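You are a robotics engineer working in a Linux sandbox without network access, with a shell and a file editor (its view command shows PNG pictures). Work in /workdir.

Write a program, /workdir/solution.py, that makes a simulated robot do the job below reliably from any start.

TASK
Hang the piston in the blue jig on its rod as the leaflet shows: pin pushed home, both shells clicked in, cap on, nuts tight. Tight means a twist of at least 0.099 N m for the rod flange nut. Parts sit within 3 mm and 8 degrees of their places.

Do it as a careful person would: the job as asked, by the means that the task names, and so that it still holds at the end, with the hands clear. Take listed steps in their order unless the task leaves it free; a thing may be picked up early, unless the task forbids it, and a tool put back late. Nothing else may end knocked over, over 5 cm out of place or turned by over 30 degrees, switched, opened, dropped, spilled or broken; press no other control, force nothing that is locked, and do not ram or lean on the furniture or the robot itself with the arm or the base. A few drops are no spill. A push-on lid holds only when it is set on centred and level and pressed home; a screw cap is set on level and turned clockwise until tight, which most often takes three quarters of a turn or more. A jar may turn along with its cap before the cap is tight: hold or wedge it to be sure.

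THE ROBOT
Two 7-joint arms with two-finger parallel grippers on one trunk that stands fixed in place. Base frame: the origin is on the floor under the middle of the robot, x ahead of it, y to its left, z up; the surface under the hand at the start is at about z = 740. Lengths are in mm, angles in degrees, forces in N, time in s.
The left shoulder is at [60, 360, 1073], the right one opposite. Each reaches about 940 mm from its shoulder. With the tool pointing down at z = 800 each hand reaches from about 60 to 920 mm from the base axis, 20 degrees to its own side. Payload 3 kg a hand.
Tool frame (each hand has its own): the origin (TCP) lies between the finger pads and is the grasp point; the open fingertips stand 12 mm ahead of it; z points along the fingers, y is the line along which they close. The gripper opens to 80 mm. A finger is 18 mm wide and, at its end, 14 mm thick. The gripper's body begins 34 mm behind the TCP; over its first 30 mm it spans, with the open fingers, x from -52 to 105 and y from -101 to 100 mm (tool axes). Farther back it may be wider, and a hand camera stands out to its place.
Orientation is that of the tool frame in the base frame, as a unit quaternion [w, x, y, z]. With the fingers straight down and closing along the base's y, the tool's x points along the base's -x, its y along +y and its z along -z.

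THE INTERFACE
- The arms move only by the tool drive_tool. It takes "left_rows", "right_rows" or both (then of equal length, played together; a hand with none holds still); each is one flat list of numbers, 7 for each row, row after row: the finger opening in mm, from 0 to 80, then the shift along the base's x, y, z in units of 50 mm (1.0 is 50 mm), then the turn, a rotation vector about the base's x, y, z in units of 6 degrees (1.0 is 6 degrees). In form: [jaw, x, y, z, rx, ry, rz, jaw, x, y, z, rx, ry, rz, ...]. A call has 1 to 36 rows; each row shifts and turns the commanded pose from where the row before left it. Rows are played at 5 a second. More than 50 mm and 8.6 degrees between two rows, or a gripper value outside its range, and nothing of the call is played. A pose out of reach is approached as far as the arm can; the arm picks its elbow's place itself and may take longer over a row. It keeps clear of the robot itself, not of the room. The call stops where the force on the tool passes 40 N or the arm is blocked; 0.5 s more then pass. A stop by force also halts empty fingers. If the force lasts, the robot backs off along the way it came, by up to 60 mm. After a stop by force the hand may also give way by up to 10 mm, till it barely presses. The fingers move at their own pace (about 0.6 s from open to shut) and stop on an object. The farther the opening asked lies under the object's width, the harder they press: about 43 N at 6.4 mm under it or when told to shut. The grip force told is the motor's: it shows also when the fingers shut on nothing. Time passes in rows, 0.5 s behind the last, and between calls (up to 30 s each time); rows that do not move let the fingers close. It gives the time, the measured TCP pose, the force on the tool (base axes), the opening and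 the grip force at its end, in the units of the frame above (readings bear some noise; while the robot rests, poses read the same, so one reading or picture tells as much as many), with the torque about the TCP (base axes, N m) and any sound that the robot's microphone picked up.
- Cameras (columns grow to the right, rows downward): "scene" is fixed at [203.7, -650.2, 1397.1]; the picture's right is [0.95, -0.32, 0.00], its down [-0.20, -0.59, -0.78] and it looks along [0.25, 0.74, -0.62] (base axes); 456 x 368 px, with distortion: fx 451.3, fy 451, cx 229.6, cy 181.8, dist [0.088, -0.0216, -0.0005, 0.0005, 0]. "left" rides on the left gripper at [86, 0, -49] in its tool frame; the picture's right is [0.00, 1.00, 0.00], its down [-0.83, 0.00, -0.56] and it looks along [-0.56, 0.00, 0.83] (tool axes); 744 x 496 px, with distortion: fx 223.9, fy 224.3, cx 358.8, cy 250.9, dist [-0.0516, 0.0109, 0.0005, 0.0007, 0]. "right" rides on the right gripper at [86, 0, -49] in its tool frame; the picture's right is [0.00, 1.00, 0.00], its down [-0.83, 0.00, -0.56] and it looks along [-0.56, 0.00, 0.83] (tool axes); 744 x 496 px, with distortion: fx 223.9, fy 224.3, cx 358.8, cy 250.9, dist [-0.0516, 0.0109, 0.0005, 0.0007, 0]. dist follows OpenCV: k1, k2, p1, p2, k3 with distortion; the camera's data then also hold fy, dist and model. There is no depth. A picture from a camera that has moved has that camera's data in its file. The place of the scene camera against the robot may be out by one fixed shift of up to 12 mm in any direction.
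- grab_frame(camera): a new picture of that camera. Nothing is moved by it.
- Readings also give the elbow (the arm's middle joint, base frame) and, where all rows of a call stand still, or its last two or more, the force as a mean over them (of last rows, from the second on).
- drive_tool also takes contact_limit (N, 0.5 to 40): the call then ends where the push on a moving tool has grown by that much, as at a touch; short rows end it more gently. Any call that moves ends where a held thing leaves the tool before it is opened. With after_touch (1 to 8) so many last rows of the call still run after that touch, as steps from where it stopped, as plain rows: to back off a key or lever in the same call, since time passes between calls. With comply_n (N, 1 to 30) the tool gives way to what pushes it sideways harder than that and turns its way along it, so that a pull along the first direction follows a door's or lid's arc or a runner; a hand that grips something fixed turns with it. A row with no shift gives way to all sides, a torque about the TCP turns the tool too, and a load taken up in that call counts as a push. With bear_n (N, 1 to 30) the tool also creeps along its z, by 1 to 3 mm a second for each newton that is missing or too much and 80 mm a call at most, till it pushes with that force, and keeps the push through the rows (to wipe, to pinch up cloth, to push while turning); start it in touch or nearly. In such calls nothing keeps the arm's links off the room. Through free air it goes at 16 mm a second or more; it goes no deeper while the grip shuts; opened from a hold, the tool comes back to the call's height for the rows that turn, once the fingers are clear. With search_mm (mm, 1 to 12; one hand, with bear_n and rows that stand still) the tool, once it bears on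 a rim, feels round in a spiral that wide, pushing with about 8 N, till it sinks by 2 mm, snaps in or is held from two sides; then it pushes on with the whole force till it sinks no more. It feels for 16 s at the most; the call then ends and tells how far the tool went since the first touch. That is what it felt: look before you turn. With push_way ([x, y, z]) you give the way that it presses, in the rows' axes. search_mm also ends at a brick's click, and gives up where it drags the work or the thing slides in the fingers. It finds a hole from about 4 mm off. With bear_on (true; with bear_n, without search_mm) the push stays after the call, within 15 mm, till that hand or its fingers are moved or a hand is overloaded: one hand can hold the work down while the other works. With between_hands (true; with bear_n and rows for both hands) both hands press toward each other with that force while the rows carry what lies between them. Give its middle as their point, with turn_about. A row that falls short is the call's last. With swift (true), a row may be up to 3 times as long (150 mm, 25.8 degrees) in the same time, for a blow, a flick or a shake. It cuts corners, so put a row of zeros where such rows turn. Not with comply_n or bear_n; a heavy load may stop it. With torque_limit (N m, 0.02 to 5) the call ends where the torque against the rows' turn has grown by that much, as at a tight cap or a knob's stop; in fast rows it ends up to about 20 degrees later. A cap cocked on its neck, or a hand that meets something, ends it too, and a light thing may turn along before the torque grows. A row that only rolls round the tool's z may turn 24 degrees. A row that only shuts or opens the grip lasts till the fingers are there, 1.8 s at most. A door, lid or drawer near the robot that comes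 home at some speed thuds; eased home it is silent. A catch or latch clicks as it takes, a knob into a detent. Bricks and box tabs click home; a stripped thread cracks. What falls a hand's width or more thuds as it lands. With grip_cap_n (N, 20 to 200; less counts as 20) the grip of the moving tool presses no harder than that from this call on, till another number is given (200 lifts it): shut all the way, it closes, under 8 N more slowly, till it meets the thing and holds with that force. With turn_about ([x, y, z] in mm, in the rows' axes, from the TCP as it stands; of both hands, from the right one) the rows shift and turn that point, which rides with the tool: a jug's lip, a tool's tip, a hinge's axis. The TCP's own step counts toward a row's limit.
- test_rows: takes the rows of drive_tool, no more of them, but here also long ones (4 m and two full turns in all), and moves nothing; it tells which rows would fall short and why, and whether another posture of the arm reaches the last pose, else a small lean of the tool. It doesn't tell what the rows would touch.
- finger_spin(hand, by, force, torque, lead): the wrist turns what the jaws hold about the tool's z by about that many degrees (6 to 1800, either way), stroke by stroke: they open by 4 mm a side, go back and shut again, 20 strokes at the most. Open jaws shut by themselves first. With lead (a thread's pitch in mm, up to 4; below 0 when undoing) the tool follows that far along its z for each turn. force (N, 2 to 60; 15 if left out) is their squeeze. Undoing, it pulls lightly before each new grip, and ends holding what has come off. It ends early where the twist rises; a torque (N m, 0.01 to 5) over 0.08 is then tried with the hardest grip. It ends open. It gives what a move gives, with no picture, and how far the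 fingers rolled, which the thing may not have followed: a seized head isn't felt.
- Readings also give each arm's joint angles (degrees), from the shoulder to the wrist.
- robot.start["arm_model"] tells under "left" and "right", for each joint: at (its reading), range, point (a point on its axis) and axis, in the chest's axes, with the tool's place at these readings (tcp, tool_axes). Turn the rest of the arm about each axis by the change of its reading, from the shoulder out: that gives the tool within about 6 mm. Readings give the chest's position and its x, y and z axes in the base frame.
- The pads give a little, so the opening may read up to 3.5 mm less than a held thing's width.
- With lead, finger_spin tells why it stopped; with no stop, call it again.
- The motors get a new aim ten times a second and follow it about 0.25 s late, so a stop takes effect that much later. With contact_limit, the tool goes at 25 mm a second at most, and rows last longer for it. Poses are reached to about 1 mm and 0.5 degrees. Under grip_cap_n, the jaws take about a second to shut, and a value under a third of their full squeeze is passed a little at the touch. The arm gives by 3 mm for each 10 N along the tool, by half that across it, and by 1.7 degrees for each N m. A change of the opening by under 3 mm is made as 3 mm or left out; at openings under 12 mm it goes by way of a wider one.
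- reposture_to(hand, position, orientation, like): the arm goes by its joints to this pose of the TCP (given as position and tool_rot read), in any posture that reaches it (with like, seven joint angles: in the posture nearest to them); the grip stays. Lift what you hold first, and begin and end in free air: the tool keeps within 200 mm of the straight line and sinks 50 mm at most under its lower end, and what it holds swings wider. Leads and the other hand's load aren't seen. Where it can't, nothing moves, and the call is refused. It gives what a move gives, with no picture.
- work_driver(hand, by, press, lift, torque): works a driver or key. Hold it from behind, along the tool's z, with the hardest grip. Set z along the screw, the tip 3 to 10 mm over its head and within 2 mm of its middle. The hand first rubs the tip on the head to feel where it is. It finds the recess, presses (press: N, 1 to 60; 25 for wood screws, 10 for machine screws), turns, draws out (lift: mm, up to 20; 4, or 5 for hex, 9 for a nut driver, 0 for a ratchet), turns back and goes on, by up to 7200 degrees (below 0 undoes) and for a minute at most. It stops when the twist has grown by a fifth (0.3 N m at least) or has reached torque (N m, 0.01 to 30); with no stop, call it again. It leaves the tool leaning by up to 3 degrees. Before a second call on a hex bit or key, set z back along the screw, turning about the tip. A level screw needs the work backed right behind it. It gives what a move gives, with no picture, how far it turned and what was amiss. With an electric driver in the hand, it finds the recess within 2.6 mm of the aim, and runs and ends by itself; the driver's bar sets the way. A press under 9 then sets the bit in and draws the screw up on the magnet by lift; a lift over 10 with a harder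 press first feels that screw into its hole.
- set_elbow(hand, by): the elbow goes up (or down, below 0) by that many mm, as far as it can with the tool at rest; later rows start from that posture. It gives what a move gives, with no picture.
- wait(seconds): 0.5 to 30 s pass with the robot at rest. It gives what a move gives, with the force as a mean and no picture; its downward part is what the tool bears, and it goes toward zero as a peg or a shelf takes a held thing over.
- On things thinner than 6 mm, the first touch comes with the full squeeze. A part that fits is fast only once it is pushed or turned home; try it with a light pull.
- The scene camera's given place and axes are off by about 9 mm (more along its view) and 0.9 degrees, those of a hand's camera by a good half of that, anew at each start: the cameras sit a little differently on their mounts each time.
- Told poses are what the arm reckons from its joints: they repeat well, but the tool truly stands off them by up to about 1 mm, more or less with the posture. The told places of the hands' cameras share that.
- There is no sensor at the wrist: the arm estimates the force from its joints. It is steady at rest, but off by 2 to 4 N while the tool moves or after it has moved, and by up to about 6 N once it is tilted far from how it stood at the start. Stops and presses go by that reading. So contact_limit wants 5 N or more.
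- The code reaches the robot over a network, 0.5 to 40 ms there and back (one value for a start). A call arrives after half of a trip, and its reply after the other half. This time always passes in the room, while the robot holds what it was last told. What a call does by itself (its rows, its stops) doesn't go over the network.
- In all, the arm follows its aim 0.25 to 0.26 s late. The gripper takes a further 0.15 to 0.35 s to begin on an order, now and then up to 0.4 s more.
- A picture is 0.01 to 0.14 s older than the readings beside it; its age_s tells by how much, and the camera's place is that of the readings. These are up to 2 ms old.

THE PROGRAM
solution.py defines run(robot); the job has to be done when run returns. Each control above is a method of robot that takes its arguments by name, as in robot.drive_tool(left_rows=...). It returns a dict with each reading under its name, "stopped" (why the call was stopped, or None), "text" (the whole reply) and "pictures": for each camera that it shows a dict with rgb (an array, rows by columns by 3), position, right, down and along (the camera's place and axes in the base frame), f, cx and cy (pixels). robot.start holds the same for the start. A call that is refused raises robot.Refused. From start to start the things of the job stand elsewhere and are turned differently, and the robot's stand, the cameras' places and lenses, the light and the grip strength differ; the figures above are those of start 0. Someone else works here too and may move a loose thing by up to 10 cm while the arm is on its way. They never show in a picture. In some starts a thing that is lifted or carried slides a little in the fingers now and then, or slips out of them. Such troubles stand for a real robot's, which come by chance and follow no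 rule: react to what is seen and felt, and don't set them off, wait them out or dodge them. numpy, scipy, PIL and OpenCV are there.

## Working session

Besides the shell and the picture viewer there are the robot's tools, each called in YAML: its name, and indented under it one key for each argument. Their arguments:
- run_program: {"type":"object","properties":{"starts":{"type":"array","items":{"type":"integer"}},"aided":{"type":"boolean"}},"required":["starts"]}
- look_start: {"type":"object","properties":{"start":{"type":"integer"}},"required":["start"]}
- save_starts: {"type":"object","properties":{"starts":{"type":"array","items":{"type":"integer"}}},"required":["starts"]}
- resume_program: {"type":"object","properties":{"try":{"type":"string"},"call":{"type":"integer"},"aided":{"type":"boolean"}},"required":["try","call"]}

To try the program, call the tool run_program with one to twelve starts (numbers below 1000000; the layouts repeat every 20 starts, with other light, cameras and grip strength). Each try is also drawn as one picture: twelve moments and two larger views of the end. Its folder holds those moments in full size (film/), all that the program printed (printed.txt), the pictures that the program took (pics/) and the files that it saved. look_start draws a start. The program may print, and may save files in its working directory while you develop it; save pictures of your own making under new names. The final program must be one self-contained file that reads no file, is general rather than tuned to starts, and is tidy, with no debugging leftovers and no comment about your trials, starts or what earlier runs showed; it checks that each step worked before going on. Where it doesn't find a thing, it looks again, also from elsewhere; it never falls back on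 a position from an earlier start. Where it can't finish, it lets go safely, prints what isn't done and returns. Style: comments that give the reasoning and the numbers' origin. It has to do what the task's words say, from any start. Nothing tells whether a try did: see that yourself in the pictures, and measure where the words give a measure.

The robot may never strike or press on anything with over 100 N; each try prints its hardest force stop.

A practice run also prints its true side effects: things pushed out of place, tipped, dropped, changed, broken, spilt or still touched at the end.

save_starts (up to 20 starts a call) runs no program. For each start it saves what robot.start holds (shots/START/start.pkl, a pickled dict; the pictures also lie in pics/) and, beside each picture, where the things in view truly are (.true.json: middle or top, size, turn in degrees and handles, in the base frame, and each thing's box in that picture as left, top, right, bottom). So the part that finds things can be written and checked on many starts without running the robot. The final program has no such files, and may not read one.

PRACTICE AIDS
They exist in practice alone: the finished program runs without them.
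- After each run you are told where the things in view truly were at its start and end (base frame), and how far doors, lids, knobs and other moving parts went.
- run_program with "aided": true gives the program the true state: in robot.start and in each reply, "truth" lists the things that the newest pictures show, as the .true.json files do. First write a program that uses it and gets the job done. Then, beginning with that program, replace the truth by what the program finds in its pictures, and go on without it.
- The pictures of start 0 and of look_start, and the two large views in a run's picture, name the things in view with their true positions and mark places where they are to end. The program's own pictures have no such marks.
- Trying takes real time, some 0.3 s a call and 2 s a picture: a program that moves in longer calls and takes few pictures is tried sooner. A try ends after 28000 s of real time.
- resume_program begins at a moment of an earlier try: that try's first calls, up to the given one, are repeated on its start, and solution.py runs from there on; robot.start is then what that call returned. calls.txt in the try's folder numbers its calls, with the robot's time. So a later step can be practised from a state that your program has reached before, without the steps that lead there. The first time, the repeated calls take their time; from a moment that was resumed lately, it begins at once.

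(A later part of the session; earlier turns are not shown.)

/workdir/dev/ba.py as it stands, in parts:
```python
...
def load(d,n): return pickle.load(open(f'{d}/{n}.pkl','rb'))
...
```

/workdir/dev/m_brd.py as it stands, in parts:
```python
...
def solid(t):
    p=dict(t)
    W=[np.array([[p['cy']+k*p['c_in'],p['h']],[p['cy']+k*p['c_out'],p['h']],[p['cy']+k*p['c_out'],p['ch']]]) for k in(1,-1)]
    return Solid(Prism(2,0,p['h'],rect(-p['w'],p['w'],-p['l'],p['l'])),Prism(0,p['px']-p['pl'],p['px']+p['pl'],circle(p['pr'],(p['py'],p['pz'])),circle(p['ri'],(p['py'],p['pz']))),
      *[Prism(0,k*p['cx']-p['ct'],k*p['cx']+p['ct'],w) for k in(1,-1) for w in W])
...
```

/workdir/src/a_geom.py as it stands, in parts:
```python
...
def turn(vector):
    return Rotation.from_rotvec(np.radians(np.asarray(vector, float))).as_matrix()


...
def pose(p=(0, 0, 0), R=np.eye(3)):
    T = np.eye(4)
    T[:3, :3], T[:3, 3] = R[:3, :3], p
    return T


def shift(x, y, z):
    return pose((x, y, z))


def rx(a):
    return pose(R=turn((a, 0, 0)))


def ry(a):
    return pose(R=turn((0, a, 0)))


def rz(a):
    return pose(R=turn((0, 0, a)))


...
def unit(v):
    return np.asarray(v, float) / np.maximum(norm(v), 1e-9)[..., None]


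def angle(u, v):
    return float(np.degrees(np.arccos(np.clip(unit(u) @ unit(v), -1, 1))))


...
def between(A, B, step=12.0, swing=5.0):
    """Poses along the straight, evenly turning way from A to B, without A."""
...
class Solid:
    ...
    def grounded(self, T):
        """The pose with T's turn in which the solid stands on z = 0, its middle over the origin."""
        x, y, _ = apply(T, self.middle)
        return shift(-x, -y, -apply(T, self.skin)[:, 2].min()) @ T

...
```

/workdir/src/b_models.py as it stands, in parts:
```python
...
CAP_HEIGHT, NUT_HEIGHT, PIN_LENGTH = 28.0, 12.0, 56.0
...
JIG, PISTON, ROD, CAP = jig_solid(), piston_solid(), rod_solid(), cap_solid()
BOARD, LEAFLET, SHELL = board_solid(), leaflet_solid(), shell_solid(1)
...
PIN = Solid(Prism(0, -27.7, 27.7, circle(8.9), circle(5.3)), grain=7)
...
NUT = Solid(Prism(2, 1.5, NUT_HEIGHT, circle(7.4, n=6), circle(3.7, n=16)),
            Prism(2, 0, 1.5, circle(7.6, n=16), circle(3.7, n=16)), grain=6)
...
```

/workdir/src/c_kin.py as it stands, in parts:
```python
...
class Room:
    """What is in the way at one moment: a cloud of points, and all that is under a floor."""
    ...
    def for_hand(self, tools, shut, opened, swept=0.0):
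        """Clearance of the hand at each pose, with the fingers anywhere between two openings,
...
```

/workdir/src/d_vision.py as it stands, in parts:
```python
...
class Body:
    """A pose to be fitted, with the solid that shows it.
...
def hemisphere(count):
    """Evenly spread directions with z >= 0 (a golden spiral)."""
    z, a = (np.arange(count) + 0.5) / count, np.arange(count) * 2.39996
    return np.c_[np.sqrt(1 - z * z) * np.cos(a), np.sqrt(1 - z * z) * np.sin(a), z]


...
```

```bash
cd /workdir && for r in 011 012 015 016; do echo "## $r"; cut -c1-200 runs/${r}_start0/log.txt | sed -e 's/ M \[[^]]*\]//' -e 's/ J \[[^]]*\]//' | head -70; done | cut -c1-170 | head -230
```

```text
## 011
 mv r [403.0, -59.7, 935.1] err [0.1, 0.1, 0.6] 0.2 F [1.3, -0.5, 0.5] w 59.5 0.0 t 71.1  
 go [15, -18, -3, 153, -1, 45, 13] 0.85 r [450.1, -279.7, 980.0] err [0.1, 0.3, 0.0] 0.4 F [-0.2, 0.2, 0.1] w 59.5 0.1 t 74.3  
 mv r [575.9, -308.4, 958.2] err [0.2, -0.2, -0.8] 0.2 F [-1.7, 0.3, -0.7] w 59.5 0.1 t 76.4  
 mv r [576.2, -308.2, 778.6] err [0.5, 0.0, -0.4] 0.2 F [-0.2, -1.7, 1.6] w 59.5 0.0 t 78.1  
 mv r [576.2, -308.1, 759.1] err [0.5, 0.1, 0.1] 0.2 F [0.6, -0.5, 1.3] w 59.5 0.1 t 79.5  
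 grip r [576.1, -308.1, 759.0]  F [0.6, -0.5, 1.3] w 43.5 43.1 t 81.1  
 mv r [575.6, -308.1, 799.1] err [-0.1, 0.1, 0.1] 0.2 F [-0.3, -2.2, -1.4] w 43.5 42.7 t 82.1  
 mv r [437.3, -269.7, 798.8] err [0.3, 0.3, -0.2] 0.3 F [1.0, -2.3, 0.8] w 43.5 43.1 t 84.0  
 mv r [437.7, -269.8, 759.4] err [0.7, 0.2, -0.1] 0.3 F [-0.4, -0.1, -0.6] w 43.5 43.1 t 86.1  
 grip r [436.8, -269.5, 759.3]  F [-1.4, 0.0, 0.8] w 54.5 0.0 t 87.1  
 mv r [439.3, -269.9, 762.4] err [0.3, 0.1, 0.4] 0.2 F [-1.6, -0.8, -1.5] w 54.5 0.1 t 89.0  
   TRUE copper bearing shell [426.0, -270.0, 749.0] -162.0 90 [740.0, 758.0] {}
   TRUE silver bearing shell [342.0, 44.0, 749.0] 119.0 90 [740.0, 758.0] {}
 grip r [439.3, -269.9, 762.3]  F [-1.5, -1.0, -1.3] w 43.5 42.7 t 90.7  
 mv r [438.8, -269.8, 787.4] err [-0.2, 0.2, 0.4] 0.2 F [-1.6, -0.2, -3.3] w 43.5 43.1 t 91.5  
 mv r [428.4, -269.9, 780.1] err [1.2, 0.1, -0.0] 0.3 F [0.4, 0.2, 0.4] w 43.5 43.5 t 95.8  
   TRUE copper bearing shell [437.0, -270.0, 764.0] -180.0 16 [751.0, 777.0] {}
   TRUE silver bearing shell [342.0, 44.0, 749.0] 119.0 90 [740.0, 758.0] {}
 mv r [428.0, -269.0, 769.5] err [0.8, 1.0, 2.9] 0.3 F [-1.2, -1.2, 3.4] w 43.5 43.0 t 97.6 stopped in row 5 (right hand): the force on the to
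   TRUE copper bearing shell [437.0, -269.0, 753.0] -180.0 16 [740.0, 767.0] {}
   TRUE silver bearing shell [342.0, 44.0, 749.0] 119.0 90 [740.0, 758.0] {}
 grip r [427.6, -269.9, 769.7]  F [-0.4, 0.0, 2.7] w 54.5 0.0 t 98.5  
   TRUE copper bearing shell [433.0, -272.0, 751.0] -180.0 10 [736.0, 766.0] {}
   TRUE silver bearing shell [342.0, 44.0, 749.0] 119.0 90 [740.0, 758.0] {}
   TRUE copper bearing shell [433.0, -272.0, 751.0] -180.0 11 [736.0, 766.0] {}
   TRUE silver bearing shell [342.0, 44.0, 749.0] 119.0 90 [740.0, 758.0] {}
   TRUE copper bearing shell [433.0, -272.0, 751.0] -180.0 11 [736.0, 766.0] {}
   TRUE silver bearing shell [342.0, 44.0, 749.0] 119.0 90 [740.0, 758.0] {}
   TRUE copper bearing shell [433.0, -272.0, 751.0] -180.0 11 [736.0, 766.0] {}
   TRUE silver bearing shell [342.0, 44.0, 749.0] 119.0 90 [740.0, 758.0] {}
 mv r [439.7, -270.0, 829.9] err [-0.3, 0.0, -0.1] 0.5 F [-0.3, -0.7, 0.5] w 54.5 0.0 t 104.3  
   TRUE copper bearing shell [433.0, -272.0, 751.0] -180.0 11 [736.0, 766.0] {}
   TRUE silver bearing shell [342.0, 44.0, 749.0] 119.0 90 [740.0, 758.0] {}
## 012
 go [22, -8, -7, 157, -2, 30, -74] 1.05 r [440.4, -260.2, 899.9] err [0.4, -0.2, -0.1] 0.4 F [-1.4, -0.9, -1.7] w 54.5 0.2 t 107.3  
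 mv r [432.4, -254.1, 798.6] err [-0.6, 0.8, -0.6] 0.1 F [-0.3, 0.0, 0.1] w 34.4 0.1 t 108.6  
 mv r [432.3, -254.9, 774.1] err [-0.7, -0.0, -0.1] 0.1 F [-0.2, -0.1, 1.7] w 34.4 0.0 t 110.2  
   TRUE copper bearing shell [433.0, -272.0, 751.0] -180.0 11 [736.0, 766.0] {}
 grip r [432.3, -254.9, 774.1]  F [-0.1, 0.2, 1.5] w 16.7 42.8 t 111.4  
   TRUE copper bearing shell [433.0, -272.0, 751.0] -179.0 11 [736.0, 766.0] {}
 mv r [432.7, -254.9, 814.0] err [-0.3, -0.0, -0.2] 0.1 F [-0.3, -0.3, -1.1] w 16.7 42.7 t 112.4  
 mv r [432.2, -255.3, 983.9] err [-0.8, -0.4, -0.3] 0.2 F [-0.4, -1.3, -3.5] w 16.7 42.9 t 114.2  
 mv r [500.8, 21.1, 993.2] err [0.3, -0.3, 0.0] 0.4 F [-0.3, -2.0, 0.2] w 16.7 43.1 t 117.4  
 fine r [500.2, 21.6, 933.1] err [-0.3, 0.2, -0.1] 0.4 F [-0.2, -1.5, -0.6] w 16.7 43.1 t 119.1  
   TRUE copper bearing shell [500.0, 1.0, 911.0] -179.0 7 [897.0, 925.0] {}
 mv r [500.4, 21.2, 907.2] err [-0.1, -0.2, 1.0] 0.2 F [-1.0, -1.4, 3.3] w 16.7 43.3 t 121.5  
   TRUE short connecting rod [501.0, 0.0, 851.0] 0.0 0 [769.0, 933.0] {}
   TRUE copper bearing shell [501.0, 1.0, 885.0] -180.0 7 [872.0, 899.0] {}
 grip r [500.3, 20.9, 906.2]  F [0.1, -1.1, 0.8] w 23.6 0.0 t 123.1  
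   TRUE short connecting rod [501.0, 0.0, 851.0] 0.0 0 [769.0, 933.0] {}
   TRUE copper bearing shell [501.0, 0.0, 885.0] -178.0 0 [874.0, 896.0] {}
 mv r [500.3, 21.7, 951.5] err [-0.2, 0.3, 0.3] 0.2 F [0.2, 0.4, -1.3] w 23.6 0.0 t 124.0  
   TRUE short connecting rod [501.0, 0.0, 851.0] 0.0 0 [769.0, 933.0] {}
   TRUE copper bearing shell [501.0, 0.0, 885.0] -178.0 0 [874.0, 896.0] {}
 mv r [500.3, 21.2, 1000.8] err [-0.2, -0.2, -0.4] 0.2 F [-0.5, -1.2, -0.4] w 23.6 0.2 t 125.1  
 mv r [503.3, 0.6, 989.9] err [0.4, 0.6, 0.1] 0.2 F [-0.8, 0.2, -1.3] w 0.0 33.2 t 128.3  
 mv r [503.3, 0.2, 909.4] err [0.4, 0.2, -0.4] 0.4 F [-2.6, -0.9, -0.5] w 0.0 33.5 t 129.4  
 mv r [503.8, 0.8, 895.6] err [0.9, 0.8, 15.8] 0.3 F [-0.5, -1.8, 2.1] w 0.0 33.1 t 132.1 stopped in row 10 (right hand): the force on the tool cha
   TEXT right joints allow a turn about the tool's z of: [100.0, -280.0] | stopped in row 10 (right hand): the force on the tool changed by as much as was asked; the comm
   TRUE short connecting rod [501.0, 0.0, 851.0] 0.0 0 [769.0, 933.0] {}
   TRUE copper bearing shell [501.0, 1.0, 885.0] -179.0 1 [873.0, 896.0] {}
 mv r [503.8, 0.4, 895.4] err [0.9, 0.4, 15.6] 0.2 F [-0.5, -0.9, 1.2] w 0.0 33.3 t 133.7 stopped in row 5 (right hand): the force on the tool chang
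   TEXT right joints allow a turn about the tool's z of: [100.0, -280.0] | stopped in row 5 (right hand): the force on the tool changed by as much as was asked; the comma
   TRUE short connecting rod [501.0, 0.0, 851.0] 0.0 0 [769.0, 933.0] {}
   TRUE copper bearing shell [501.0, 0.0, 885.0] -179.0 1 [873.0, 896.0] {}
 mv r [504.3, 0.4, 895.1] err [1.4, 0.4, 15.3] 0.3 F [-0.3, -0.6, 2.9] w 0.0 33.4 t 135.7 stopped in row 7 (right hand): the force on the tool change
   TEXT right joints allow a turn about the tool's z of: [100.0, -280.0] | stopped in row 7 (right hand): the force on the tool changed by as much as was asked; the comma
   TRUE short connecting rod [501.0, 0.0, 851.0] 0.0 0 [769.0, 933.0] {}
   TRUE copper bearing shell [501.0, 0.0, 885.0] 180.0 1 [873.0, 896.0] {}
 mv r [504.0, 1.6, 893.8] err [1.1, 1.6, 14.0] 0.3 F [-0.9, -0.5, 3.5] w 0.0 33.4 t 138.2 stopped in row 8 (right hand): the force on the tool chan
   TEXT right joints allow a turn about the tool's z of: [100.0, -280.0] | heard: snap | stopped in row 8 (right hand): the force on the tool changed by as much as was as
   TRUE short connecting rod [501.0, 0.0, 851.0] 0.0 0 [769.0, 933.0] {}
   TRUE copper bearing shell [501.0, 1.0, 884.0] -180.0 0 [872.0, 895.0] {}
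 mv r [504.0, 1.9, 892.0] err [1.1, 1.9, 12.2] 0.2 F [-3.8, 0.7, 32.3] w 0.0 33.0 t 140.4  
   TEXT right joints allow a turn about the tool's z of: [100.0, -280.0]
   TRUE short connecting rod [501.0, 1.0, 851.0] 0.0 0 [769.0, 933.0] {}
   TRUE copper bearing shell [501.0, 1.0, 883.0] -180.0 0 [872.0, 895.0] {}
 mv r [501.8, -2.0, 908.1] err [-1.1, -2.0, -1.7] 0.6 F [-1.4, -0.9, -2.7] w 0.0 33.4 t 141.2  
   TRUE short connecting rod [501.0, 0.0, 851.0] 0.0 0 [769.0, 933.0] {}
   TRUE copper bearing shell [501.0, 0.0, 884.0] -180.0 0 [872.0, 895.0] {}
## 015
 mv l [386.6, 161.1, 827.2] err [-0.2, 0.1, -0.4] 0.2 F [-0.5, 0.3, 0.2] w 33.7 0.0 t 243.0  
 mv l [340.1, 165.9, 782.8] err [-0.9, 0.4, -0.0] 0.3 F [-1.2, -1.9, -0.6] w 33.7 0.2 t 244.1  
 mv l [340.6, 164.9, 752.6] err [-0.4, -0.6, -0.2] 0.2 F [-1.1, -0.8, 0.7] w 33.7 0.0 t 245.8  
 grip l [340.9, 165.2, 752.8]  F [-1.4, -0.9, 0.7] w 0.0 33.0 t 246.9  
   TRUE silver bearing shell [403.0, 161.0, 751.0] 94.0 11 [736.0, 766.0] {}
 mv l [340.6, 165.8, 962.9] err [-0.4, 0.3, 0.1] 0.2 F [0.4, 0.2, -0.1] w 0.0 33.4 t 249.0  
   TRUE silver bearing shell [403.0, 161.0, 751.0] 94.0 11 [736.0, 766.0] {}
 go [4, 16, 25, 113, -9, 53, -99] 0.56 l [594.0, 78.2, 978.9] err [0.7, 0.3, 0.2] 0.3 F [-0.8, -1.5, -0.5] w 0.0 33.2 t 252.9  
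 mv l [593.3, 78.1, 788.8] err [0.0, 0.2, 0.1] 0.2 F [-0.2, -0.2, 1.4] w 0.0 33.3 t 255.0  
   TRUE rod cap [593.0, 78.0, 754.0] -42.0 0 [740.0, 768.0] {}
   TRUE silver bearing shell [403.0, 161.0, 751.0] 94.0 11 [736.0, 766.0] {}
 mv l [593.3, 77.8, 760.9] err [0.0, -0.1, 0.2] 0.2 F [0.4, 0.5, 0.2] w 0.0 33.6 t 257.6  
   TRUE rod cap [593.0, 78.0, 754.0] -42.0 0 [740.0, 768.0] {}
   TRUE silver bearing shell [403.0, 161.0, 751.0] 94.0 11 [736.0, 766.0] {}
 grip l [593.3, 77.8, 760.9]  F [0.5, 0.5, 0.3] w 24.0 0.0 t 258.8  
 mv l [594.2, 78.2, 786.7] err [0.9, 0.3, 1.0] 0.3 F [-0.1, 0.0, 0.8] w 24.0 0.0 t 259.5  
   TRUE rod cap [593.0, 78.0, 754.0] -42.0 0 [740.0, 768.0] {}
   TRUE silver bearing shell [403.0, 161.0, 751.0] 94.0 11 [736.0, 766.0] {}
 mv l [593.3, 78.1, 791.0] err [0.0, 0.2, 0.8] 0.3 F [-0.9, -0.2, -0.3] w 0.0 32.7 t 260.8  
 mv l [593.8, 78.1, 770.8] err [0.5, 0.2, 0.6] 0.2 F [-0.9, -0.9, -0.5] w 0.0 33.8 t 261.6  
 mv l [593.7, 77.0, 759.7] err [0.4, -0.9, 14.5] 0.1 F [-0.3, -0.2, 0.4] w 0.0 33.1 t 263.9 stopped in row 9 (left hand): the force on the tool chan
   TEXT left joints allow a turn about the tool's z of: [140.0, -260.0] | stops so far: 2, the hardest at 43 N | stopped in row 9 (left hand): the force on the tool chang
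   TRUE rod cap [593.0, 78.0, 754.0] -42.0 0 [740.0, 768.0] {}
   TRUE silver bearing shell [403.0, 161.0, 751.0] 94.0 11 [736.0, 766.0] {}
 mv l [593.8, 77.1, 759.7] err [0.5, -0.8, 14.5] 0.1 F [-0.7, -1.0, 0.2] w 0.0 33.3 t 265.4 stopped in row 5 (left hand): the force on the tool 
   TEXT left joints allow a turn about the tool's z of: [140.0, -260.0] | stops so far: 2, the hardest at 43 N | stopped in row 5 (left hand): the force on the tool chang
   TRUE rod cap [593.0, 78.0, 754.0] -42.0 0 [740.0, 768.0] {}
   TRUE silver bearing shell [403.0, 161.0, 751.0] 94.0 11 [736.0, 766.0] {}
 mv l [593.8, 77.1, 759.7] err [0.5, -0.8, 14.5] 0.1 F [0.2, -1.5, 1.8] w 0.0 33.3 t 267.4 stopped in row 7 (left hand): the force on the tool c
   TEXT left joints allow a turn about the tool's z of: [140.0, -260.0] | stops so far: 2, the hardest at 43 N | stopped in row 7 (left hand): the force on the tool chang
   TRUE rod cap [593.0, 78.0, 754.0] -42.0 0 [740.0, 768.0] {}
   TRUE silver bearing shell [403.0, 161.0, 751.0] 94.0 11 [736.0, 766.0] {}
 mv l [593.5, 77.3, 759.7] err [0.2, -0.6, 14.5] 0.2 F [-0.7, 0.0, 2.2] w 0.0 33.4 t 269.5 stopped in row 8 (left hand): the force on the tool ch
   TEXT left joints allow a turn about the tool's z of: [140.0, -260.0] | stops so far: 2, the hardest at 43 N | stopped in row 8 (left hand): the force on the tool chang
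   TRUE rod cap [593.0, 78.0, 754.0] -43.0 0 [740.0, 768.0] {}
   TRUE silver bearing shell [403.0, 161.0, 751.0] 94.0 11 [736.0, 766.0] {}
 mv l [594.5, 77.0, 759.7] err [1.2, -0.9, 14.5] 0.3 F [-0.6, -0.6, 3.7] w 0.0 32.9 t 271.8 stopped in row 8 (left hand): the force on the tool c
   TEXT left joints allow a turn about the tool's z of: [140.0, -260.0] | stops so far: 2, the hardest at 43 N | stopped in row 8 (left hand): the force on the tool chang
   TRUE rod cap [594.0, 78.0, 754.0] -43.0 0 [740.0, 768.0] {}
   TRUE silver bearing shell [403.0, 161.0, 751.0] 94.0 11 [736.0, 766.0] {}
 mv l [593.7, 77.3, 799.5] err [-0.8, 0.3, -0.2] 0.5 F [-0.2, -0.4, -0.2] w 0.0 33.0 t 272.8  
 grip l [593.6, 77.3, 799.6]  F [-0.6, -0.4, -0.4] w 40.0 0.0 t 274.0  
 mv l [575.3, 60.0, 801.4] err [-0.5, 1.3, -0.6] 0.2 F [-0.5, -0.2, 0.4] w 40.0 0.0 t 275.0  
 mv l [574.9, 59.7, 771.6] err [-0.9, 1.0, -0.4] 0.2 F [-0.6, -0.1, 0.1] w 40.0 0.1 t 276.7  
 grip l [574.8, 59.7, 771.4]  F [-0.7, -0.1, 0.1] w 21.9 43.6 t 277.8  
 mv l [574.3, 59.8, 801.1] err [-1.5, 1.1, -0.9] 0.4 F [-1.3, -0.7, -0.2] w 21.9 43.2 t 278.6  
   TRUE rod cap [592.0, 79.0, 784.0] -43.0 0 [770.0, 798.0] {}
   TRUE silver bearing shell [403.0, 161.0, 751.0] 94.0 11 [736.0, 766.0] {}
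 mv l [574.7, 209.5, 801.8] err [0.4, -0.3, 0.7] 0.1 F [-1.0, -1.2, 0.0] w 21.9 42.8 t 280.1  
 mv l [507.0, 230.6, 803.0] err [1.0, 0.6, 1.0] 0.3 F [-1.6, -1.6, -1.3] w 21.9 43.2 t 284.1  
 mv l [506.9, 230.1, 773.9] err [0.9, 0.1, 1.6] 0.4 F [-1.2, -0.2, 0.9] w 21.9 42.6 t 285.8  
 grip l [506.7, 230.2, 772.9]  F [-1.9, -0.4, 0.5] w 29.8 0.1 t 287.4  
   TRUE rod cap [481.0, 230.0, 754.0] 90.0 0 [740.0, 768.0] {}
   TRUE silver bearing shell [403.0, 161.0, 751.0] 94.0 11 [736.0, 766.0] {}
 mv l [508.1, 230.5, 765.0] err [0.1, 0.5, 0.0] 0.3 F [-1.8, -2.6, 0.4] w 29.8 0.1 t 289.3  
 grip l [507.9, 230.4, 765.0]  F [-1.5, -2.9, 0.3] w 22.0 42.8 t 290.5  
 mv l [507.7, 230.2, 815.0] err [-0.3, 0.2, 0.0] 0.4 F [-1.3, -3.7, -0.7] w 22.0 42.9 t 291.4  
 mv l [482.4, 229.9, 820.5] err [-0.6, -0.1, -1.0] 0.3 F [-0.6, 1.3, -0.6] w 22.0 43.0 t 295.9  
   TRUE rod cap [493.0, 230.0, 793.0] 90.0 90 [755.0, 832.0] {}
   TRUE silver bearing shell [403.0, 161.0, 751.0] 94.0 11 [736.0, 766.0] {}
 mv l [483.1, 229.9, 805.8] err [0.1, -0.1, 0.3] 0.1 F [-0.6, 1.7, 3.4] w 22.0 43.1 t 297.7  
 grip l [483.1, 229.9, 805.8]  F [-0.4, 1.4, 0.8] w 32.0 0.1 t 299.5  
   TRUE rod cap [494.0, 230.0, 779.0] 90.0 90 [740.0, 817.0] {}
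   TRUE silver bearing shell [403.0, 161.0, 751.0] 94.0 11 [736.0, 766.0] {}
 mv l [493.3, 229.7, 806.5] err [-0.7, -0.3, 0.0] 0.0 F [-1.9, -3.1, 0.4] w 32.0 0.1 t 302.5  
   TRUE rod cap [494.0, 230.0, 779.0] 90.0 90 [740.0, 817.0] {}
   TRUE silver bearing shell [403.0, 161.0, 751.0] 94.0 11 [736.0, 766.0] {}
 grip l [494.1, 230.4, 806.3]  F [-0.9, -2.8, 0.8] w 22.0 43.0 t 303.7  
 mv l [493.6, 230.3, 865.9] err [-0.4, 0.3, -0.6] 0.3 F [-0.9, -3.0, -1.8] w 22.0 43.3 t 304.6  
   TRUE rod cap [493.0, 230.0, 838.0] 90.0 90 [800.0, 877.0] {}
## 016
 grip l [500.5, 27.7, 909.3]  F [-1.1, -0.3, 0.8] w 34.0 0.1 t 317.6  
 mv l [499.5, 61.4, 946.2] err [-1.2, -0.9, -0.5] 0.6 F [-0.3, -0.4, 0.4] w 34.0 0.0 t 318.6  
   TRUE short connecting rod [501.0, 0.0, 851.0] 0.0 0 [769.0, 933.0] {}
   TRUE rod cap [501.0, 1.0, 909.0] 0.0 180 [895.0, 923.0] {}
 mv l [500.2, 121.4, 1006.7] err [-0.5, -0.9, 0.0] 0.5 F [-1.2, 0.2, -1.2] w 34.0 0.1 t 319.7  
 go [9, -39, -11, 153, -7, 66, 3] 0.78 l [400.1, 379.9, 1080.5] err [0.1, -0.1, 0.5] 0.3 F [-0.8, -1.0, 0.3] w 34.0 0.0 t 323.2  
 grip r [400.2, -380.1, 1079.7]  F [-0.1, -0.3, 0.1] w 30.0 0.1 t 324.3  
 go [13, -10, 14, 146, 4, 45, 26] 0.33 r [452.6, -158.9, 974.6] err [-0.4, 0.1, -0.6] 0.2 F [-0.5, -1.7, 0.6] w 30.0 0.1 t 326.0  
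 mv r [452.8, -158.6, 774.6] err [-0.2, 0.4, -0.6] 0.3 F [-0.6, -0.6, 1.0] w 30.0 0.0 t 327.9  
 mv r [452.8, -158.9, 755.1] err [-0.2, 0.1, -0.1] 0.2 F [-1.0, -1.2, 0.9] w 30.0 0.1 t 329.3  
 grip r [452.8, -158.9, 755.1]  F [-1.0, -1.1, 0.7] w 12.3 42.7 t 330.4  
 mv r [452.8, -158.8, 975.4] err [-0.2, 0.2, 0.2] 0.2 F [-0.4, 0.0, -1.2] w 12.3 43.4 t 332.6  
 mv r [500.4, -29.7, 973.5] err [-0.3, 0.3, -0.2] 0.2 F [-0.6, -0.7, 0.5] w 12.3 43.1 t 334.1  
 fine r [500.2, -29.7, 954.7] err [-0.5, 0.3, 0.0] 0.3 F [-0.4, -0.1, 1.5] w 12.3 43.1 t 334.8  
   TRUE rod flange nut [326.0, -141.0, 746.0] -169.0 0 [740.0, 752.0] {}
   TRUE rod flange nut [500.0, -30.0, 946.0] -150.0 0 [940.0, 952.0] {}
 mv r [500.5, -30.0, 945.3] err [-0.2, 0.0, 10.6] 0.3 F [0.2, 0.0, 1.7] w 12.3 42.6 t 336.7 stopped in row 6 (right hand): the force on the tool ch
   TRUE rod flange nut [326.0, -141.0, 746.0] -169.0 0 [740.0, 752.0] {}
   TRUE rod flange nut [500.0, -30.0, 936.0] -150.0 0 [930.0, 942.0] {}
 spin r [500.3, -30.5, 945.0]  F [0.5, -0.7, 0.5] w 21.6 0.1 t 353.0  {'fingers rolled': 180.0, 'strokes': 2}
   TEXT stops so far: 2, the hardest at 43 N | fingers rolled: 180.0 | strokes: 2
   TRUE short connecting rod [501.0, 0.0, 851.0] -1.0 0 [769.0, 933.0] {}
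   TRUE rod flange nut [326.0, -141.0, 746.0] -169.0 0 [740.0, 752.0] {}
   TRUE rod flange nut [500.0, -30.0, 936.0] 30.0 0 [930.0, 942.0] {}
   TRUE new piston [500.0, 0.0, 779.0] 180.0 0 [752.0, 806.0] {}
 spin r [500.0, -29.5, 942.9]  F [-0.8, -0.1, 0.6] w 21.6 0.1 t 401.9  {'fingers rolled': 720.0, 'strokes': 5}
   TEXT stops so far: 2, the hardest at 43 N | fingers rolled: 720.0 | strokes: 5
   TRUE short connecting rod [501.0, 0.0, 851.0] -2.0 0 [769.0, 933.0] {}
   TRUE rod flange nut [326.0, -141.0, 746.0] -169.0 0 [740.0, 752.0] {}
   TRUE rod flange nut [500.0, -30.0, 933.0] 29.0 0 [927.0, 939.0] {}
   TRUE new piston [500.0, 0.0, 779.0] 180.0 0 [752.0, 806.0] {}
 spin r [499.8, -30.2, 941.1]  F [-1.2, -0.9, 0.4] w 21.6 0.0 t 451.4  {'fingers rolled': 720.0, 'strokes': 5}
   TEXT stops so far: 2, the hardest at 43 N | fingers rolled: 720.0 | strokes: 5
   TRUE short connecting rod [501.0, 0.0, 851.0] -2.0 0 [769.0, 933.0] {}
   TRUE rod flange nut [326.0, -141.0, 746.0] -169.0 0 [740.0, 752.0] {}
   TRUE rod flange nut [500.0, -30.0, 931.0] 29.0 0 [925.0, 937.0] {}
   TRUE new piston [500.0, 0.0, 779.0] 180.0 0 [752.0, 806.0] {}
 spin r [499.0, -30.1, 939.4]  F [-0.9, -2.0, 0.5] w 21.6 0.1 t 497.3 the twist at the wrist rose to the torque asked for {'fingers rolled': 527.0
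   TEXT stops so far: 2, the hardest at 43 N | fingers rolled: 527.0 | strokes: 5 | stopped: the twist at the wrist rose to the torque asked for
   TRUE short connecting rod [500.0, 0.0, 851.0] -7.0 0 [769.0, 933.0] {}
   TRUE rod flange nut [326.0, -141.0, 746.0] -169.0 0 [740.0, 752.0] {}
   TRUE rod flange nut [496.0, -30.0, 929.0] -166.0 0 [923.0, 935.0] {}
   TRUE new piston [500.0, 1.0, 779.0] 174.0 0 [752.0, 806.0] {}
 mv r [498.7, -30.4, 998.8] err [-0.3, -0.3, -0.6] 0.0 F [-0.6, -0.8, -0.4] w 29.6 0.0 t 498.3  
 grip r [498.7, -30.4, 998.7]  F [-1.3, -0.6, -0.4] w 29.6 0.1 t 499.0  
 go [17, -30, 24, 162, 16, 47, 46] 0.93 r [326.0, -140.7, 975.5] err [0.0, 0.3, 0.3] 0.3 F [-0.7, 0.2, 0.0] w 29.6 0.2 t 501.0  
 mv r [325.7, -140.7, 775.1] err [-0.3, 0.3, -0.1] 0.3 F [-0.5, -0.5, 0.7] w 29.6 0.0 t 502.9  
 mv r [326.4, -140.9, 755.0] err [0.4, 0.1, -0.2] 0.3 F [-0.5, -1.7, 1.3] w 29.6 0.0 t 504.3  
 grip r [326.4, -140.9, 755.0]  F [-0.5, -1.7, 1.4] w 12.3 43.6 t 505.2  
 mv r [326.3, -141.4, 826.0] err [0.3, -0.4, -149.2] 0.0 F [-0.1, 0.3, -0.9] w 0.0 33.3 t 506.5 stopped in row 3 (right hand): the held thing left 
 mv r [499.7, 30.0, 974.5] err [-1.0, 0.0, 0.8] 0.5 F [-0.7, -0.9, -0.8] w 0.0 32.8 t 509.0  
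 fine r [500.1, 29.8, 954.5] err [-0.6, -0.2, -0.2] 0.4 F [0.0, -0.2, 1.2] w 0.0 33.7 t 509.8  
  corr r [501.1, 29.6, 955.6] err [0.4, -0.4, 0.9] 0.5 F [-0.8, -1.4, 0.0] w 0.0 33.5 t 510.6  
  corr r [499.7, 29.9, 954.0] err [-1.0, -0.1, -0.7] 0.4 F [0.4, -1.9, -0.5] w 0.0 33.2 t 511.3  
  corr r [501.3, 30.4, 954.9] err [0.6, 0.4, 0.2] 0.6 F [-0.3, -0.6, -1.3] w 0.0 33.3 t 512.0  
   TRUE rod flange nut [327.0, -141.0, 746.0] -169.0 0 [740.0, 752.0] {}
   TRUE rod flange nut [496.0, -30.0, 929.0] -166.0 0 [923.0, 935.0] {}
 mv r [502.0, 30.8, 945.3] err [1.3, 0.8, 10.6] 0.6 F [-1.0, -0.6, 1.8] w 0.0 33.2 t 514.1 stopped in row 7 (right hand): the force on the tool ch
   TRUE rod flange nut [327.0, -141.0, 746.0] -169.0 0 [740.0, 752.0] {}
   TRUE rod flange nut [497.0, -30.0, 929.0] -165.0 0 [923.0, 935.0] {}
 spin r [501.6, 29.8, 945.3]  F [-0.3, -0.6, 0.5] w 0.0 33.2 t 516.2 the jaws are shut, and hold nothing {'fingers rolled': 0.0, 'strokes': 0}
   TEXT stops so far: 2, the hardest at 43 N | fingers rolled: 0.0 | strokes: 0 | stopped: the jaws are shut, and hold nothing
   TRUE short connecting rod [500.0, 0.0, 851.0] -7.0 0 [769.0, 933.0] {}
   TRUE rod flange nut [327.0, -141.0, 746.0] -169.0 0 [740.0, 752.0] {}
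   TRUE rod flange nut [497.0, -30.0, 929.0] -165.0 0 [923.0, 935.0] {}
   TRUE new piston [500.0, 1.0, 779.0] 174.0 0 [752.0, 806.0] {}
 spin r [501.6, 29.9, 945.3]  F [-0.5, -0.7, 0.6] w 0.0 33.0 t 518.4 the jaws are shut, and hold nothing {'fingers rolled': 0.0, 'strokes': 0}
   TEXT stops so far: 2, the hardest at 43 N | fingers rolled: 0.0 | strokes: 0 | stopped: the jaws are shut, and hold nothing
   TRUE short connecting rod [500.0, 0.0, 851.0] -7.0 0 [769.0, 933.0] {}
   TRUE rod flange nut [327.0, -141.0, 746.0] -169.0 0 [740.0, 752.0] {}
```

```bash
cd /workdir && ls runs/016_start0/pics | head -8; cat runs/016_start0/pics/$(ls runs/016_start0/pics | grep json | tail -1); echo; python3 - <<'E'
import pickle
p=pickle.load(open('runs/006_start0/l2.pkl','rb'))
print({k:v for k,v in p.items() if k!='rgb'})
s=pickle.load(open('shots/3/start.pkl','rb'))
print([k for k in s])
for i in range(20):
    s=pickle.load(open(f'shots/{i}/start.pkl','rb')); print(s['left_position'],s['right_position'],s['chest position'],end=' | ' if i%2==0 else '\n')
E
cat runs/018_start0/log.txt | cut -c1-600; df -h /workdir | tail -1; du -sh runs
```

```text
335_left.json
335_left.png
338_left.json
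338_left.png
346_right.json
346_right.png
351_right.json
351_right.png
{"position": [416.6, 29.9, 994.4], "right": [0.0062, 1.0, 0.0062], "down": [0.8287, -0.0087, 0.5597], "along": [0.5597, 0.0017, -0.8287], "f": 223.9, "cx": 358.8, "cy": 250.9, "fy": 224.3, "dist": [-0.0516, 0.0109, 0.0005, 0.0007, 0], "model": "radial", "age_s": 0.023}
{'position': array([ 520.5,  208.7, 1019.9]), 'right': array([0.8677, 0.4972, 0.0053]), 'down': array([ 0.4808, -0.8417,  0.2456]), 'along': array([ 0.1266, -0.2106, -0.9693]), 'f': 223.9, 'cx': 358.8, 'cy': 250.9, 'fy': 224.3, 'dist': array([-0.0516,  0.0109,  0.0005,  0.0007,  0.    ]), 'model': 'radial', 'age_s': 0.035, 'poses': {'left_position': [552.5, 153.5, 944.0], 'left_tool_rot': [-0.149, 0.493, 0.853, 0.089], 'left_width': 80.0, 'right_position': [381.1, -379.7, 1080.5], 'right_tool_rot': [0.0, 0.0, 1.0, 0.0], 'right_width': 80.0, 'chest position': [0.1, -0.1, 1073.0]}, 'hand': 'left'}
['stopped', 'text', 'time', 'left_position', 'left_tool_rot', 'left_wrist_force', 'left_ft_torque', 'left_width', 'left_grasp_force', 'left_joint angles', 'left_elbow', 'right_position', 'right_tool_rot', 'right_wrist_force', 'right_ft_torque', 'right_width', 'right_grasp_force', 'right_joint angles', 'right_elbow', 'chest position', 'chest axes', 'pictures', 'arm_model']
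[494.8, 236.2, 1044.3] [631.8, -177.3, 1013.9] [-0.1, -0.0, 1073.0] | [623.5, 312.9, 1039.8] [620.0, -238.4, 1015.5] [0.1, -0.1, 1072.9]
[503.2, 257.6, 1037.7] [530.7, -134.3, 1011.0] [0.0, -0.0, 1073.1] | [514.9, 223.5, 1071.2] [554.7, -176.0, 1013.2] [0.0, 0.2, 1073.0]
[658.0, 191.2, 1014.6] [574.4, -215.4, 1033.5] [0.2, 0.1, 1073.0] | [529.3, 371.9, 1033.4] [517.0, -132.1, 1076.0] [0.0, 0.1, 1073.2]
[464.5, 240.5, 1012.8] [575.1, -132.5, 1006.3] [-0.0, 0.0, 1072.9] | [508.2, 155.8, 1006.9] [553.0, -261.9, 1026.4] [0.0, -0.1, 1073.0]
[515.9, 217.6, 1010.1] [608.0, -224.4, 1089.8] [-0.2, 0.0, 1073.1] | [549.8, 275.0, 1008.0] [531.9, -245.3, 1093.6] [0.1, 0.1, 1073.1]
[561.0, 287.3, 1061.8] [502.9, -238.3, 1066.7] [0.1, -0.1, 1073.0] | [599.7, 323.2, 1092.8] [668.2, -204.5, 1033.4] [-0.1, 0.1, 1072.9]
[544.8, 244.5, 1018.4] [600.0, -345.2, 1067.8] [-0.0, 0.1, 1072.9] | [473.1, 223.9, 1083.4] [545.8, -265.1, 1042.4] [0.1, 0.0, 1073.1]
[536.3, 268.9, 1046.6] [590.4, -253.4, 1021.4] [0.1, -0.1, 1073.1] | [605.9, 271.6, 1073.7] [547.0, -168.3, 1070.0] [-0.0, -0.0, 1073.1]
[661.4, 207.2, 1013.2] [496.7, -225.6, 1032.9] [-0.0, 0.1, 1073.0] | [582.7, 363.5, 1099.4] [627.5, -146.3, 1088.7] [-0.1, -0.2, 1072.8]
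[527.0, 308.9, 1096.3] [547.1, -118.5, 1049.9] [0.1, 0.1, 1073.0] | [542.2, 151.4, 1022.7] [478.3, -238.6, 1013.4] [0.1, 0.1, 1073.0]
dict_keys(['stopped', 'text', 'time', 'left_position', 'left_tool_rot', 'left_wrist_force', 'left_ft_torque', 'left_width', 'left_grasp_force', 'left_joint angles', 'left_elbow', 'right_position', 'right_tool_rot', 'right_wrist_force', 'right_ft_torque', 'right_width', 'right_grasp_force', 'right_joint angles', 'right_elbow', 'chest position', 'chest axes', 'truth', 'pictures', 'arm_model'])
{'stopped': None, 'text': 'every row is in reach', 'every row is in reach': '', 'truth': [{'name': 'short connecting rod', 'centre': [406.0, 174.0, 751.0], 'size': [22.0, 77.0, 164.0], 'yaw': -149.0, 'tilt': 90, 'foot_top_z': [740.0, 762.0]}, {'name': 'short wrist pin', 'centre': [614.0, -113.0, 757.0], 'size': [18.0, 18.0, 56.0], 'yaw': -96.0, 'tilt': 90, 'foot_top_z': [748.0, 766.0]}, {'name': 'rod cap', 'centre': [593.0, 78.0, 754.0], 'size': [22.0, 77.0, 28.0], 'yaw': -42.0, 'tilt': 0, 'foot_top_z': [740.0, 768.0]}, {'name': 'copper bearing shell', 'centre': [570.0, -300.0, 749.0], 'size':
{'stopped': None, 'text': 'left hand would fall short: row 1, 2 (row 1: the arm is stretched; short by 254.0 mm and 0.0 degrees; no clear posture reaches the last pose from here)', 'left hand would fall short': 'row 1, 2 (row 1: the arm is stretched; short by 254.0 mm and 0.0 degrees; no clear posture reaches the last pose from here)', 'truth': [{'name': 'short connecting rod', 'centre': [406.0, 174.0, 751.0], 'size': [22.0, 77.0, 164.0], 'yaw': -149.0, 'tilt': 90, 'foot_top_z': [740.0, 762.0]}, {'name': 'short wrist pin', 'centre': [614.0, -113.0, 757.0], 'size': [18.0, 18.0, 56.0], 'yaw': -9
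 go [33, -13, 17, 154, -55, 45, -58] 0.79 r [380.0, -100.1, 960.1] err [0.0, -0.1, 0.1] 0.5 F [0.1, -0.7, 1.2] M [0.18, 0.09, 0.08] w 80.0 0.0 J [33, -13, 17, 154, -55, 45, -58] t 2.6  
time: 2.6
left_position: [494.8, 236.0, 1044.4]
left_tool_rot: [0.0, 0.0, 1.0, 0.0]
left_wrist_force: [-0.5, 0.4, -0.4]
left_ft_torque: [0.02, -0.04, 0.13]
left_width: 80.0
left_grasp_force: 0.0
left_joint angles: [7.1, -14.8, 8.5, 138.9, 2.6, 55.7, 13.8]
left_elbow: [57.1, 348.2, 1399.0]
right_position: [380.0, -100.1, 960.1]
right_tool_rot: [0.088, 0.908, -0.239, 0.331]
right_wrist_force: [0.1, -0.7, 1.2]
right_ft_torque: [0.18, 0.09, 0.08]
right_width: 80.0
right_grasp_force: 0.0
right_joint angles: [33.3, -13.1, 17.0, 154.3, -54.9, 45.2, -57.8]
right_elbow: [50.9, -336.9, 1399.0]
chest position: [-0.1, -0.1, 1073.0]
chest axes: [[1.0, 0.0, 0.0], [0.0, 1.0, 0.0001], [0.0, -0.0001, 1.0]]
/dev/vda        252G  2.0G   80G   3% /
508M	runs
```

```bash
cd /workdir && cat > src/e_kinds.py <<'E'


# ---------------------------------------------------------------------------------------------
# How the parts can lie and be held
# ---------------------------------------------------------------------------------------------

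TIGHTEST = 0.8          # least clearance of a finger: the arm is only good to about that
STAND_OFF = 45.0        # the hand comes in and goes out along its z over this distance
LET_GO = 8.0            # the jaws open by this much to let go
MOVE = 10.0             # the cost of picking a part up once; a strained posture costs 2 to 4
DOWN = ry(180)          # the tool pointing down, its camera toward the robot

# How far a fit may move a part that lies flat, one that may roll, and one that leans on something.
FLAT, ROLLING = (4, 4, 0.3, 0.05, 0.05, 10), (4, 4, 0.3, 15, 0.05, 10)
LEANING = (5, 5, 5, 15, 15, 15)

# A grip: the tool's pose in the part's frame. Only a final one can bring the part to its place.
Grip = namedtuple("Grip", "T width cost final")
# A way of lying, with the poses from which the part falls into it: (turn off it, height, cost).
Rest = namedtuple("Rest", "T prior drops", defaults=(FLAT, ()))


def grips(point, axis, leans, depth, width, cost=0.0, final=False, aside=0.0):
    """Grips that close along one axis of the part, with the camera on either side.

    The point lies `depth` ahead of the TCP. At a lean of 180 the tool comes from the part's +z
    (from its -y when it closes along z).
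    """
    across = {"x": rz(90), "y": np.eye(4), "z": rx(90)}[axis]
    return [Grip(shift(*point) @ across @ ry(lean) @ shift(aside, 0, -depth) @ rz(side),
                 width, cost, final) for lean in leans for side in (0, 180)]


class Kind:
    """A sort of part.

    Its twins are the turns that leave it as it was. The jaws come at it `slack` wider than it
    is. It is searched for in grids of `cell` mm, and believed from a fit's score of `sure` on.
    """

    def __init__(self, solid, twins, all_grips, rests, slack, cell=1.5, sure=0.3):
        self.solid, self.twins = solid, np.array(twins)
        self.slack, self.cell, self.sure = slack, cell, sure
        # Leave out the grips in which the part itself would reach the gripper's body.
        itself = Room(-np.inf, [Body(solid, np.eye(4))])
        usable = [g for g in all_grips if itself.for_hand(g.T[None], 200, 200)[0] > 0]
        self.grips = np.array([twin @ g.T for g in usable for twin in twins])
        self.width, self.cost, self.final = (np.repeat(x, len(twins))
                                             for x in list(zip(*usable))[1:])
        self.rests = [rest._replace(
            T=solid.grounded(rest.T),
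            drops=[(shift(0, 0, height) @ solid.grounded(off @ rest.T), height, cost)
                   for off, height, cost in [(np.eye(4), 0, 0), *rest.drops]]) for rest in rests]
        # Which grips take the part out of each way of lying, and at what cost they leave it there.
        self.takes = np.array([self.off_bench(rest.T, slack) for rest in self.rests])
        self.leaves = np.array([
            np.min([self.any_twin(np.where(self.off_bench(T, LET_GO), cost, np.inf))
                    for T, _, cost in rest.drops], 0) for rest in self.rests])

    def off_bench(self, T, slack):
        return Room(0.0).for_hand(T @ self.grips, self.width, self.width + slack) >= TIGHTEST

    def any_twin(self, costs):
        """Once the part is held, a grip is as good as the best of its twins."""
        return np.repeat(costs.reshape(-1, len(self.twins)).min(1), len(self.twins))

    def route(self, finals, home=None):
        """What is still to pay from each way of lying, and from each grip by putting it down.

        The route ends with one of the grips that have a cost in `finals`, or lying as `home`.
        """
        to_go = np.where(np.arange(len(self.rests)) == home, 0, np.inf)
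        for _ in range(len(self.rests) + 1):
            after = (self.leaves + to_go[:, None]).min(0)
            by_grip = MOVE + self.cost + np.minimum(after, finals)
            to_go = np.minimum(to_go, np.where(self.takes, by_grip, np.inf).min(1))
        return to_go, after

    @cached_property
    def tilts(self):
        """Poses for all the ways it may lean, about 16 degrees apart; twins are left out."""
        ups = []
        for up in np.vstack([hemisphere(80), -hemisphere(80)]):
            if not ups or (self.twins[:, :3, :3] @ up @ np.transpose(ups)).max() < 0.98:
                ups.append(up)
        return [self.solid.grounded(pose(R=turn(unit(np.cross(up, (0, 0, 1)))
                                                * angle(up, (0, 0, 1))))) for up in ups]


HALF_TURN = [np.eye(4), rz(180)]

# The rod is held across its shank. A lean of 122 puts the tool 32 degrees off upright while the
# rod lies, and still keeps the camera over the bench when it stands.
ROD_KIND = Kind(ROD, HALF_TURN, [
    *grips((0, 0, 57), "y", [122], 6, 22.8, final=True),
    *grips((0, 0, 57), "y", [112, 130], 6, 22.8, 0.5, final=True),
    *grips((0, 0, 62), "y", [65, 90], 5, 23.3),
], [Rest(ry(90))], slack=18, cell=2.5)

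# The pin is held by its last 9 mm, so that most of it can enter the piston.
PIN_KIND = Kind(PIN, [flip @ rx(a) for flip in HALF_TURN for a in range(0, 360, 15)], [
    *grips((-30, 0, 8), "y", [153], 0, 18, final=True),
    *grips((-29, 0, 8), "y", [160], 0, 18, 0.5, final=True),
    *grips((-20, 0, 0), "y", [90, 135], 8, 18),
    *grips((0, 0, 0), "y", [180], 6, 18),
], [Rest(np.eye(4)), Rest(ry(90), FLAT, [(np.eye(4), 0, 5)])], slack=24, sure=0.2)

# A shell can only be fitted while held by the edges of one end, and these are only free when it
# lies on its back. From its edge it is tipped over, held across its ends; the camera's stalk
# keeps that turn 16 degrees short, and it falls the rest. It settles rolled by 11 degrees.
SHELL_OVERLAP = 5.5
SHELL_KIND = Kind(SHELL, HALF_TURN, [
    *grips((0, 21.4, -0.8), "x", [180], 12.2 - SHELL_OVERLAP, 18, final=True),
    *grips((0, 21.4, -0.8), "x", [169, 191], 12.2 - SHELL_OVERLAP, 18, 0.5, final=True),
    *grips((-13, 0, -1), "y", [138], 0, 45),
    *grips((-10, 0, -3), "y", [90], 0, 45),
    *grips((0, 0, -3), "y", [180], 7, 45),
    *grips((0, 0, -21.4), "x", [0, 45], 6, 18, 0.5),
    *[g._replace(T=rx(a) @ g.T) for a in (-50, 0, 50)
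      for g in grips((-3, 0, -21.4), "z", [90], 7, 2, 1.0)],
], [Rest(ry(90)),
    Rest(rx(11), ROLLING, [(ry(16) @ rx(-11), 0, 0.5), (rx(94), 0, 3)]),
    Rest(rx(180))], slack=13)

# The cap is held at one lug, the pads a little toward the side they come from. It is turned over
# in two quarter turns, standing on its end in between.
CAP_KIND = Kind(CAP, HALF_TURN, [
    *[g for lean in range(0, 360, 12)
      for g in grips((0, 30, 14 - 3 * np.cos(np.radians(lean))), "x", [lean], 4, 22,
                     final=abs(lean - 180) <= 48)],
    *grips((0, 31, 14), "z", range(0, 360, 15), 8, CAP_HEIGHT, 0.5),
], [Rest(rx(180)), Rest(rx(90)), Rest(np.eye(4)), Rest(ry(90))], slack=14, cell=2.0)
BORE_UP = 0

# A nut that lies on its side or on its head is given quarter turns. It is so small that it has to
# be held in a corner of the pads for that, and let go 7 mm over the bench.
NUT_KIND = Kind(NUT, [rz(a) for a in range(0, 360, 60)], [
    *grips((0, 0, 6), "y", [180], 9.2, 13, final=True),
    *[g._replace(T=rz(30) @ g.T) for g in grips((0, 0, 6), "y", [180], 9.2, 14, 2, final=True)],
    *grips((0, 0, 6), "y", [0], 9.2, 15),
    *grips((0, 0, 6), "x", [90], 9.2, 15),
    *grips((0, 0, 6), "y", [90], 9.2, 14),
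    *[g for aside in (-5.5, 5.5) for axis in "xy"
      for g in grips((0, 0, 6), axis, [45, 135], 8.9, 14, aside=aside)],
], [Rest(T, FLAT, [(np.eye(4), 7, 1)]) for T in (np.eye(4), rx(90), rx(180))], slack=16)
E
cat > dev/t_kind.py <<'E'
import time; t=time.time()
from common import *
print(time.time()-t)
for n in('ROD','PIN','SHELL','CAP','NUT'):
    k=globals()[n+'_KIND']; S=len(k.twins); g,a=k.route(np.where(k.final,0,np.inf))
    print(n,k.grips.shape,'togo',g,'finals',k.final.sum()//S,len(k.tilts))
    if n!='CAP':
        print(k.takes.reshape(len(k.rests),-1,S).any(2).astype(int)); print(k.leaves[:,::S])
k=CAP_KIND; print(k.route(np.inf,0)[0])
E
python3 dev/t_kind.py
```

```text
0.5342793464660645
ROD (10, 4, 4) togo [10.] finals 2 78
[[1 1 0 1 1]]
[[ 0.  0. inf  0.  0.]]
PIN (480, 4, 4) togo [10. 10.] finals 4 6
[[0 1 1 1 0 0 0 0 1 1]
 [1 0 1 0 1 1 1 0 0 0]]
[[inf  0.  0.  0. inf inf inf inf  0.  0.]
 [ 0. inf  0. inf  0.  0.  0. inf inf inf]]
SHELL (44, 4, 4) togo [20.5 10.  23.5] finals 6 78
[[0 0 0 0 0 0 1 0 1 1 0 0 0 0 0 0 1 1 1 1 1 1]
 [1 1 1 1 1 1 0 0 0 0 1 1 0 0 0 0 0 0 0 0 0 0]
 [0 0 0 0 0 0 0 0 0 0 0 0 1 1 1 0 0 0 0 0 0 0]]
[[inf inf inf inf inf inf 0.  inf 0.  0.  inf inf inf inf inf inf 0.  0.  0.  0.  0.  0. ]
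 [0.  0.  0.  0.  0.  0.  0.5 0.5 inf inf 0.  0.  inf inf 3.  3.  inf inf inf inf inf inf]
 [inf inf inf inf inf inf inf inf inf inf inf inf 0.  0.  0.  inf inf inf inf inf inf inf]]
CAP (140, 4, 4) togo [20.  10.  10.  20.5] finals 13 78
NUT (156, 4, 4) togo [10. inf inf] finals 4 35
[[1 1 1 1 0 0 0 0 0 0 0 0 0 1 0 0 0 1 0 0 0 0 0 0 0 0]
 [0 0 0 0 0 0 1 1 0 0 0 1 0 0 0 0 0 0 0 0 1 0 0 0 0 0]
 [0 0 0 0 1 1 0 0 0 0 0 0 0 0 0 0 0 0 1 0 0 0 1 0 0 0]]
[[ 0.  0.  0.  0. inf inf inf inf inf inf inf inf inf  0. inf inf inf  0. inf inf inf inf inf inf inf inf]
 [inf inf inf inf inf inf  0.  0. inf inf inf  0.  1. inf inf inf inf inf inf  1.  0. inf inf inf inf inf]
 [inf inf inf inf  0.  0. inf inf inf inf inf inf inf inf inf inf inf inf  0. inf inf inf  0. inf inf inf]]
[ 0.  10.  20.  20.5]
```

```bash
cd /workdir && python3 - <<'E'
s=open('src/e_kinds.py').read()
i=s.index("# A nut that lies on its side")
s=s[:i]+'''# A nut that lies on its side or on its head is tipped by 62 degrees, past its balance at about
# 50. It is so small that it has to be held in a corner of the pads for that.
NUT_KIND = Kind(NUT, [rz(a) for a in range(0, 360, 60)], [
    *grips((0, 0, 6), "y", [180], 9.2, 13, final=True),
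    *[g._replace(T=rz(30) @ g.T) for g in grips((0, 0, 6), "y", [180], 9.2, 14, 2, final=True)],
    *grips((0, 0, 6), "y", [0], 9.2, 15),
    *grips((0, 0, 6), "x", [90], 9.2, 15),
    *[g for aside in (-5.5, 5.5) for g in grips((0, 0, 6), "x", [40, 130], 8.9, 15, aside=aside)],
], [*[Rest(T, FLAT, [(rx(a), 3, 1) for a in (-28, 28)]) for T in (np.eye(4), rx(90))],
    Rest(rx(180))], slack=16)
'''
s=s.replace("Rest(ry(90), FLAT, [(np.eye(4), 0, 5)])]","Rest(ry(90))]")
open('src/e_kinds.py','w').write(s)
E
python3 dev/t_kind.py | tail -9
```

```text
CAP (140, 4, 4) togo [20.  10.  10.  20.5] finals 13 78
NUT (96, 4, 4) togo [10. 21. 32.] finals 4 35
[[1 1 1 1 0 0 0 0 0 0 0 0 0 0 0 0]
 [0 0 0 0 0 0 1 1 0 0 0 0 0 0 1 0]
 [0 0 0 0 1 1 0 0 0 0 0 0 1 0 0 0]]
[[ 0.  0.  0.  0. inf inf inf inf inf inf  1.  1. inf inf  1.  1.]
 [inf inf inf inf inf inf  0.  0.  1.  1.  1.  1.  1.  1.  0.  1.]
 [inf inf inf inf  0.  0. inf inf inf inf inf inf  0. inf inf inf]]
[ 0.  10.  20.  20.5]
```

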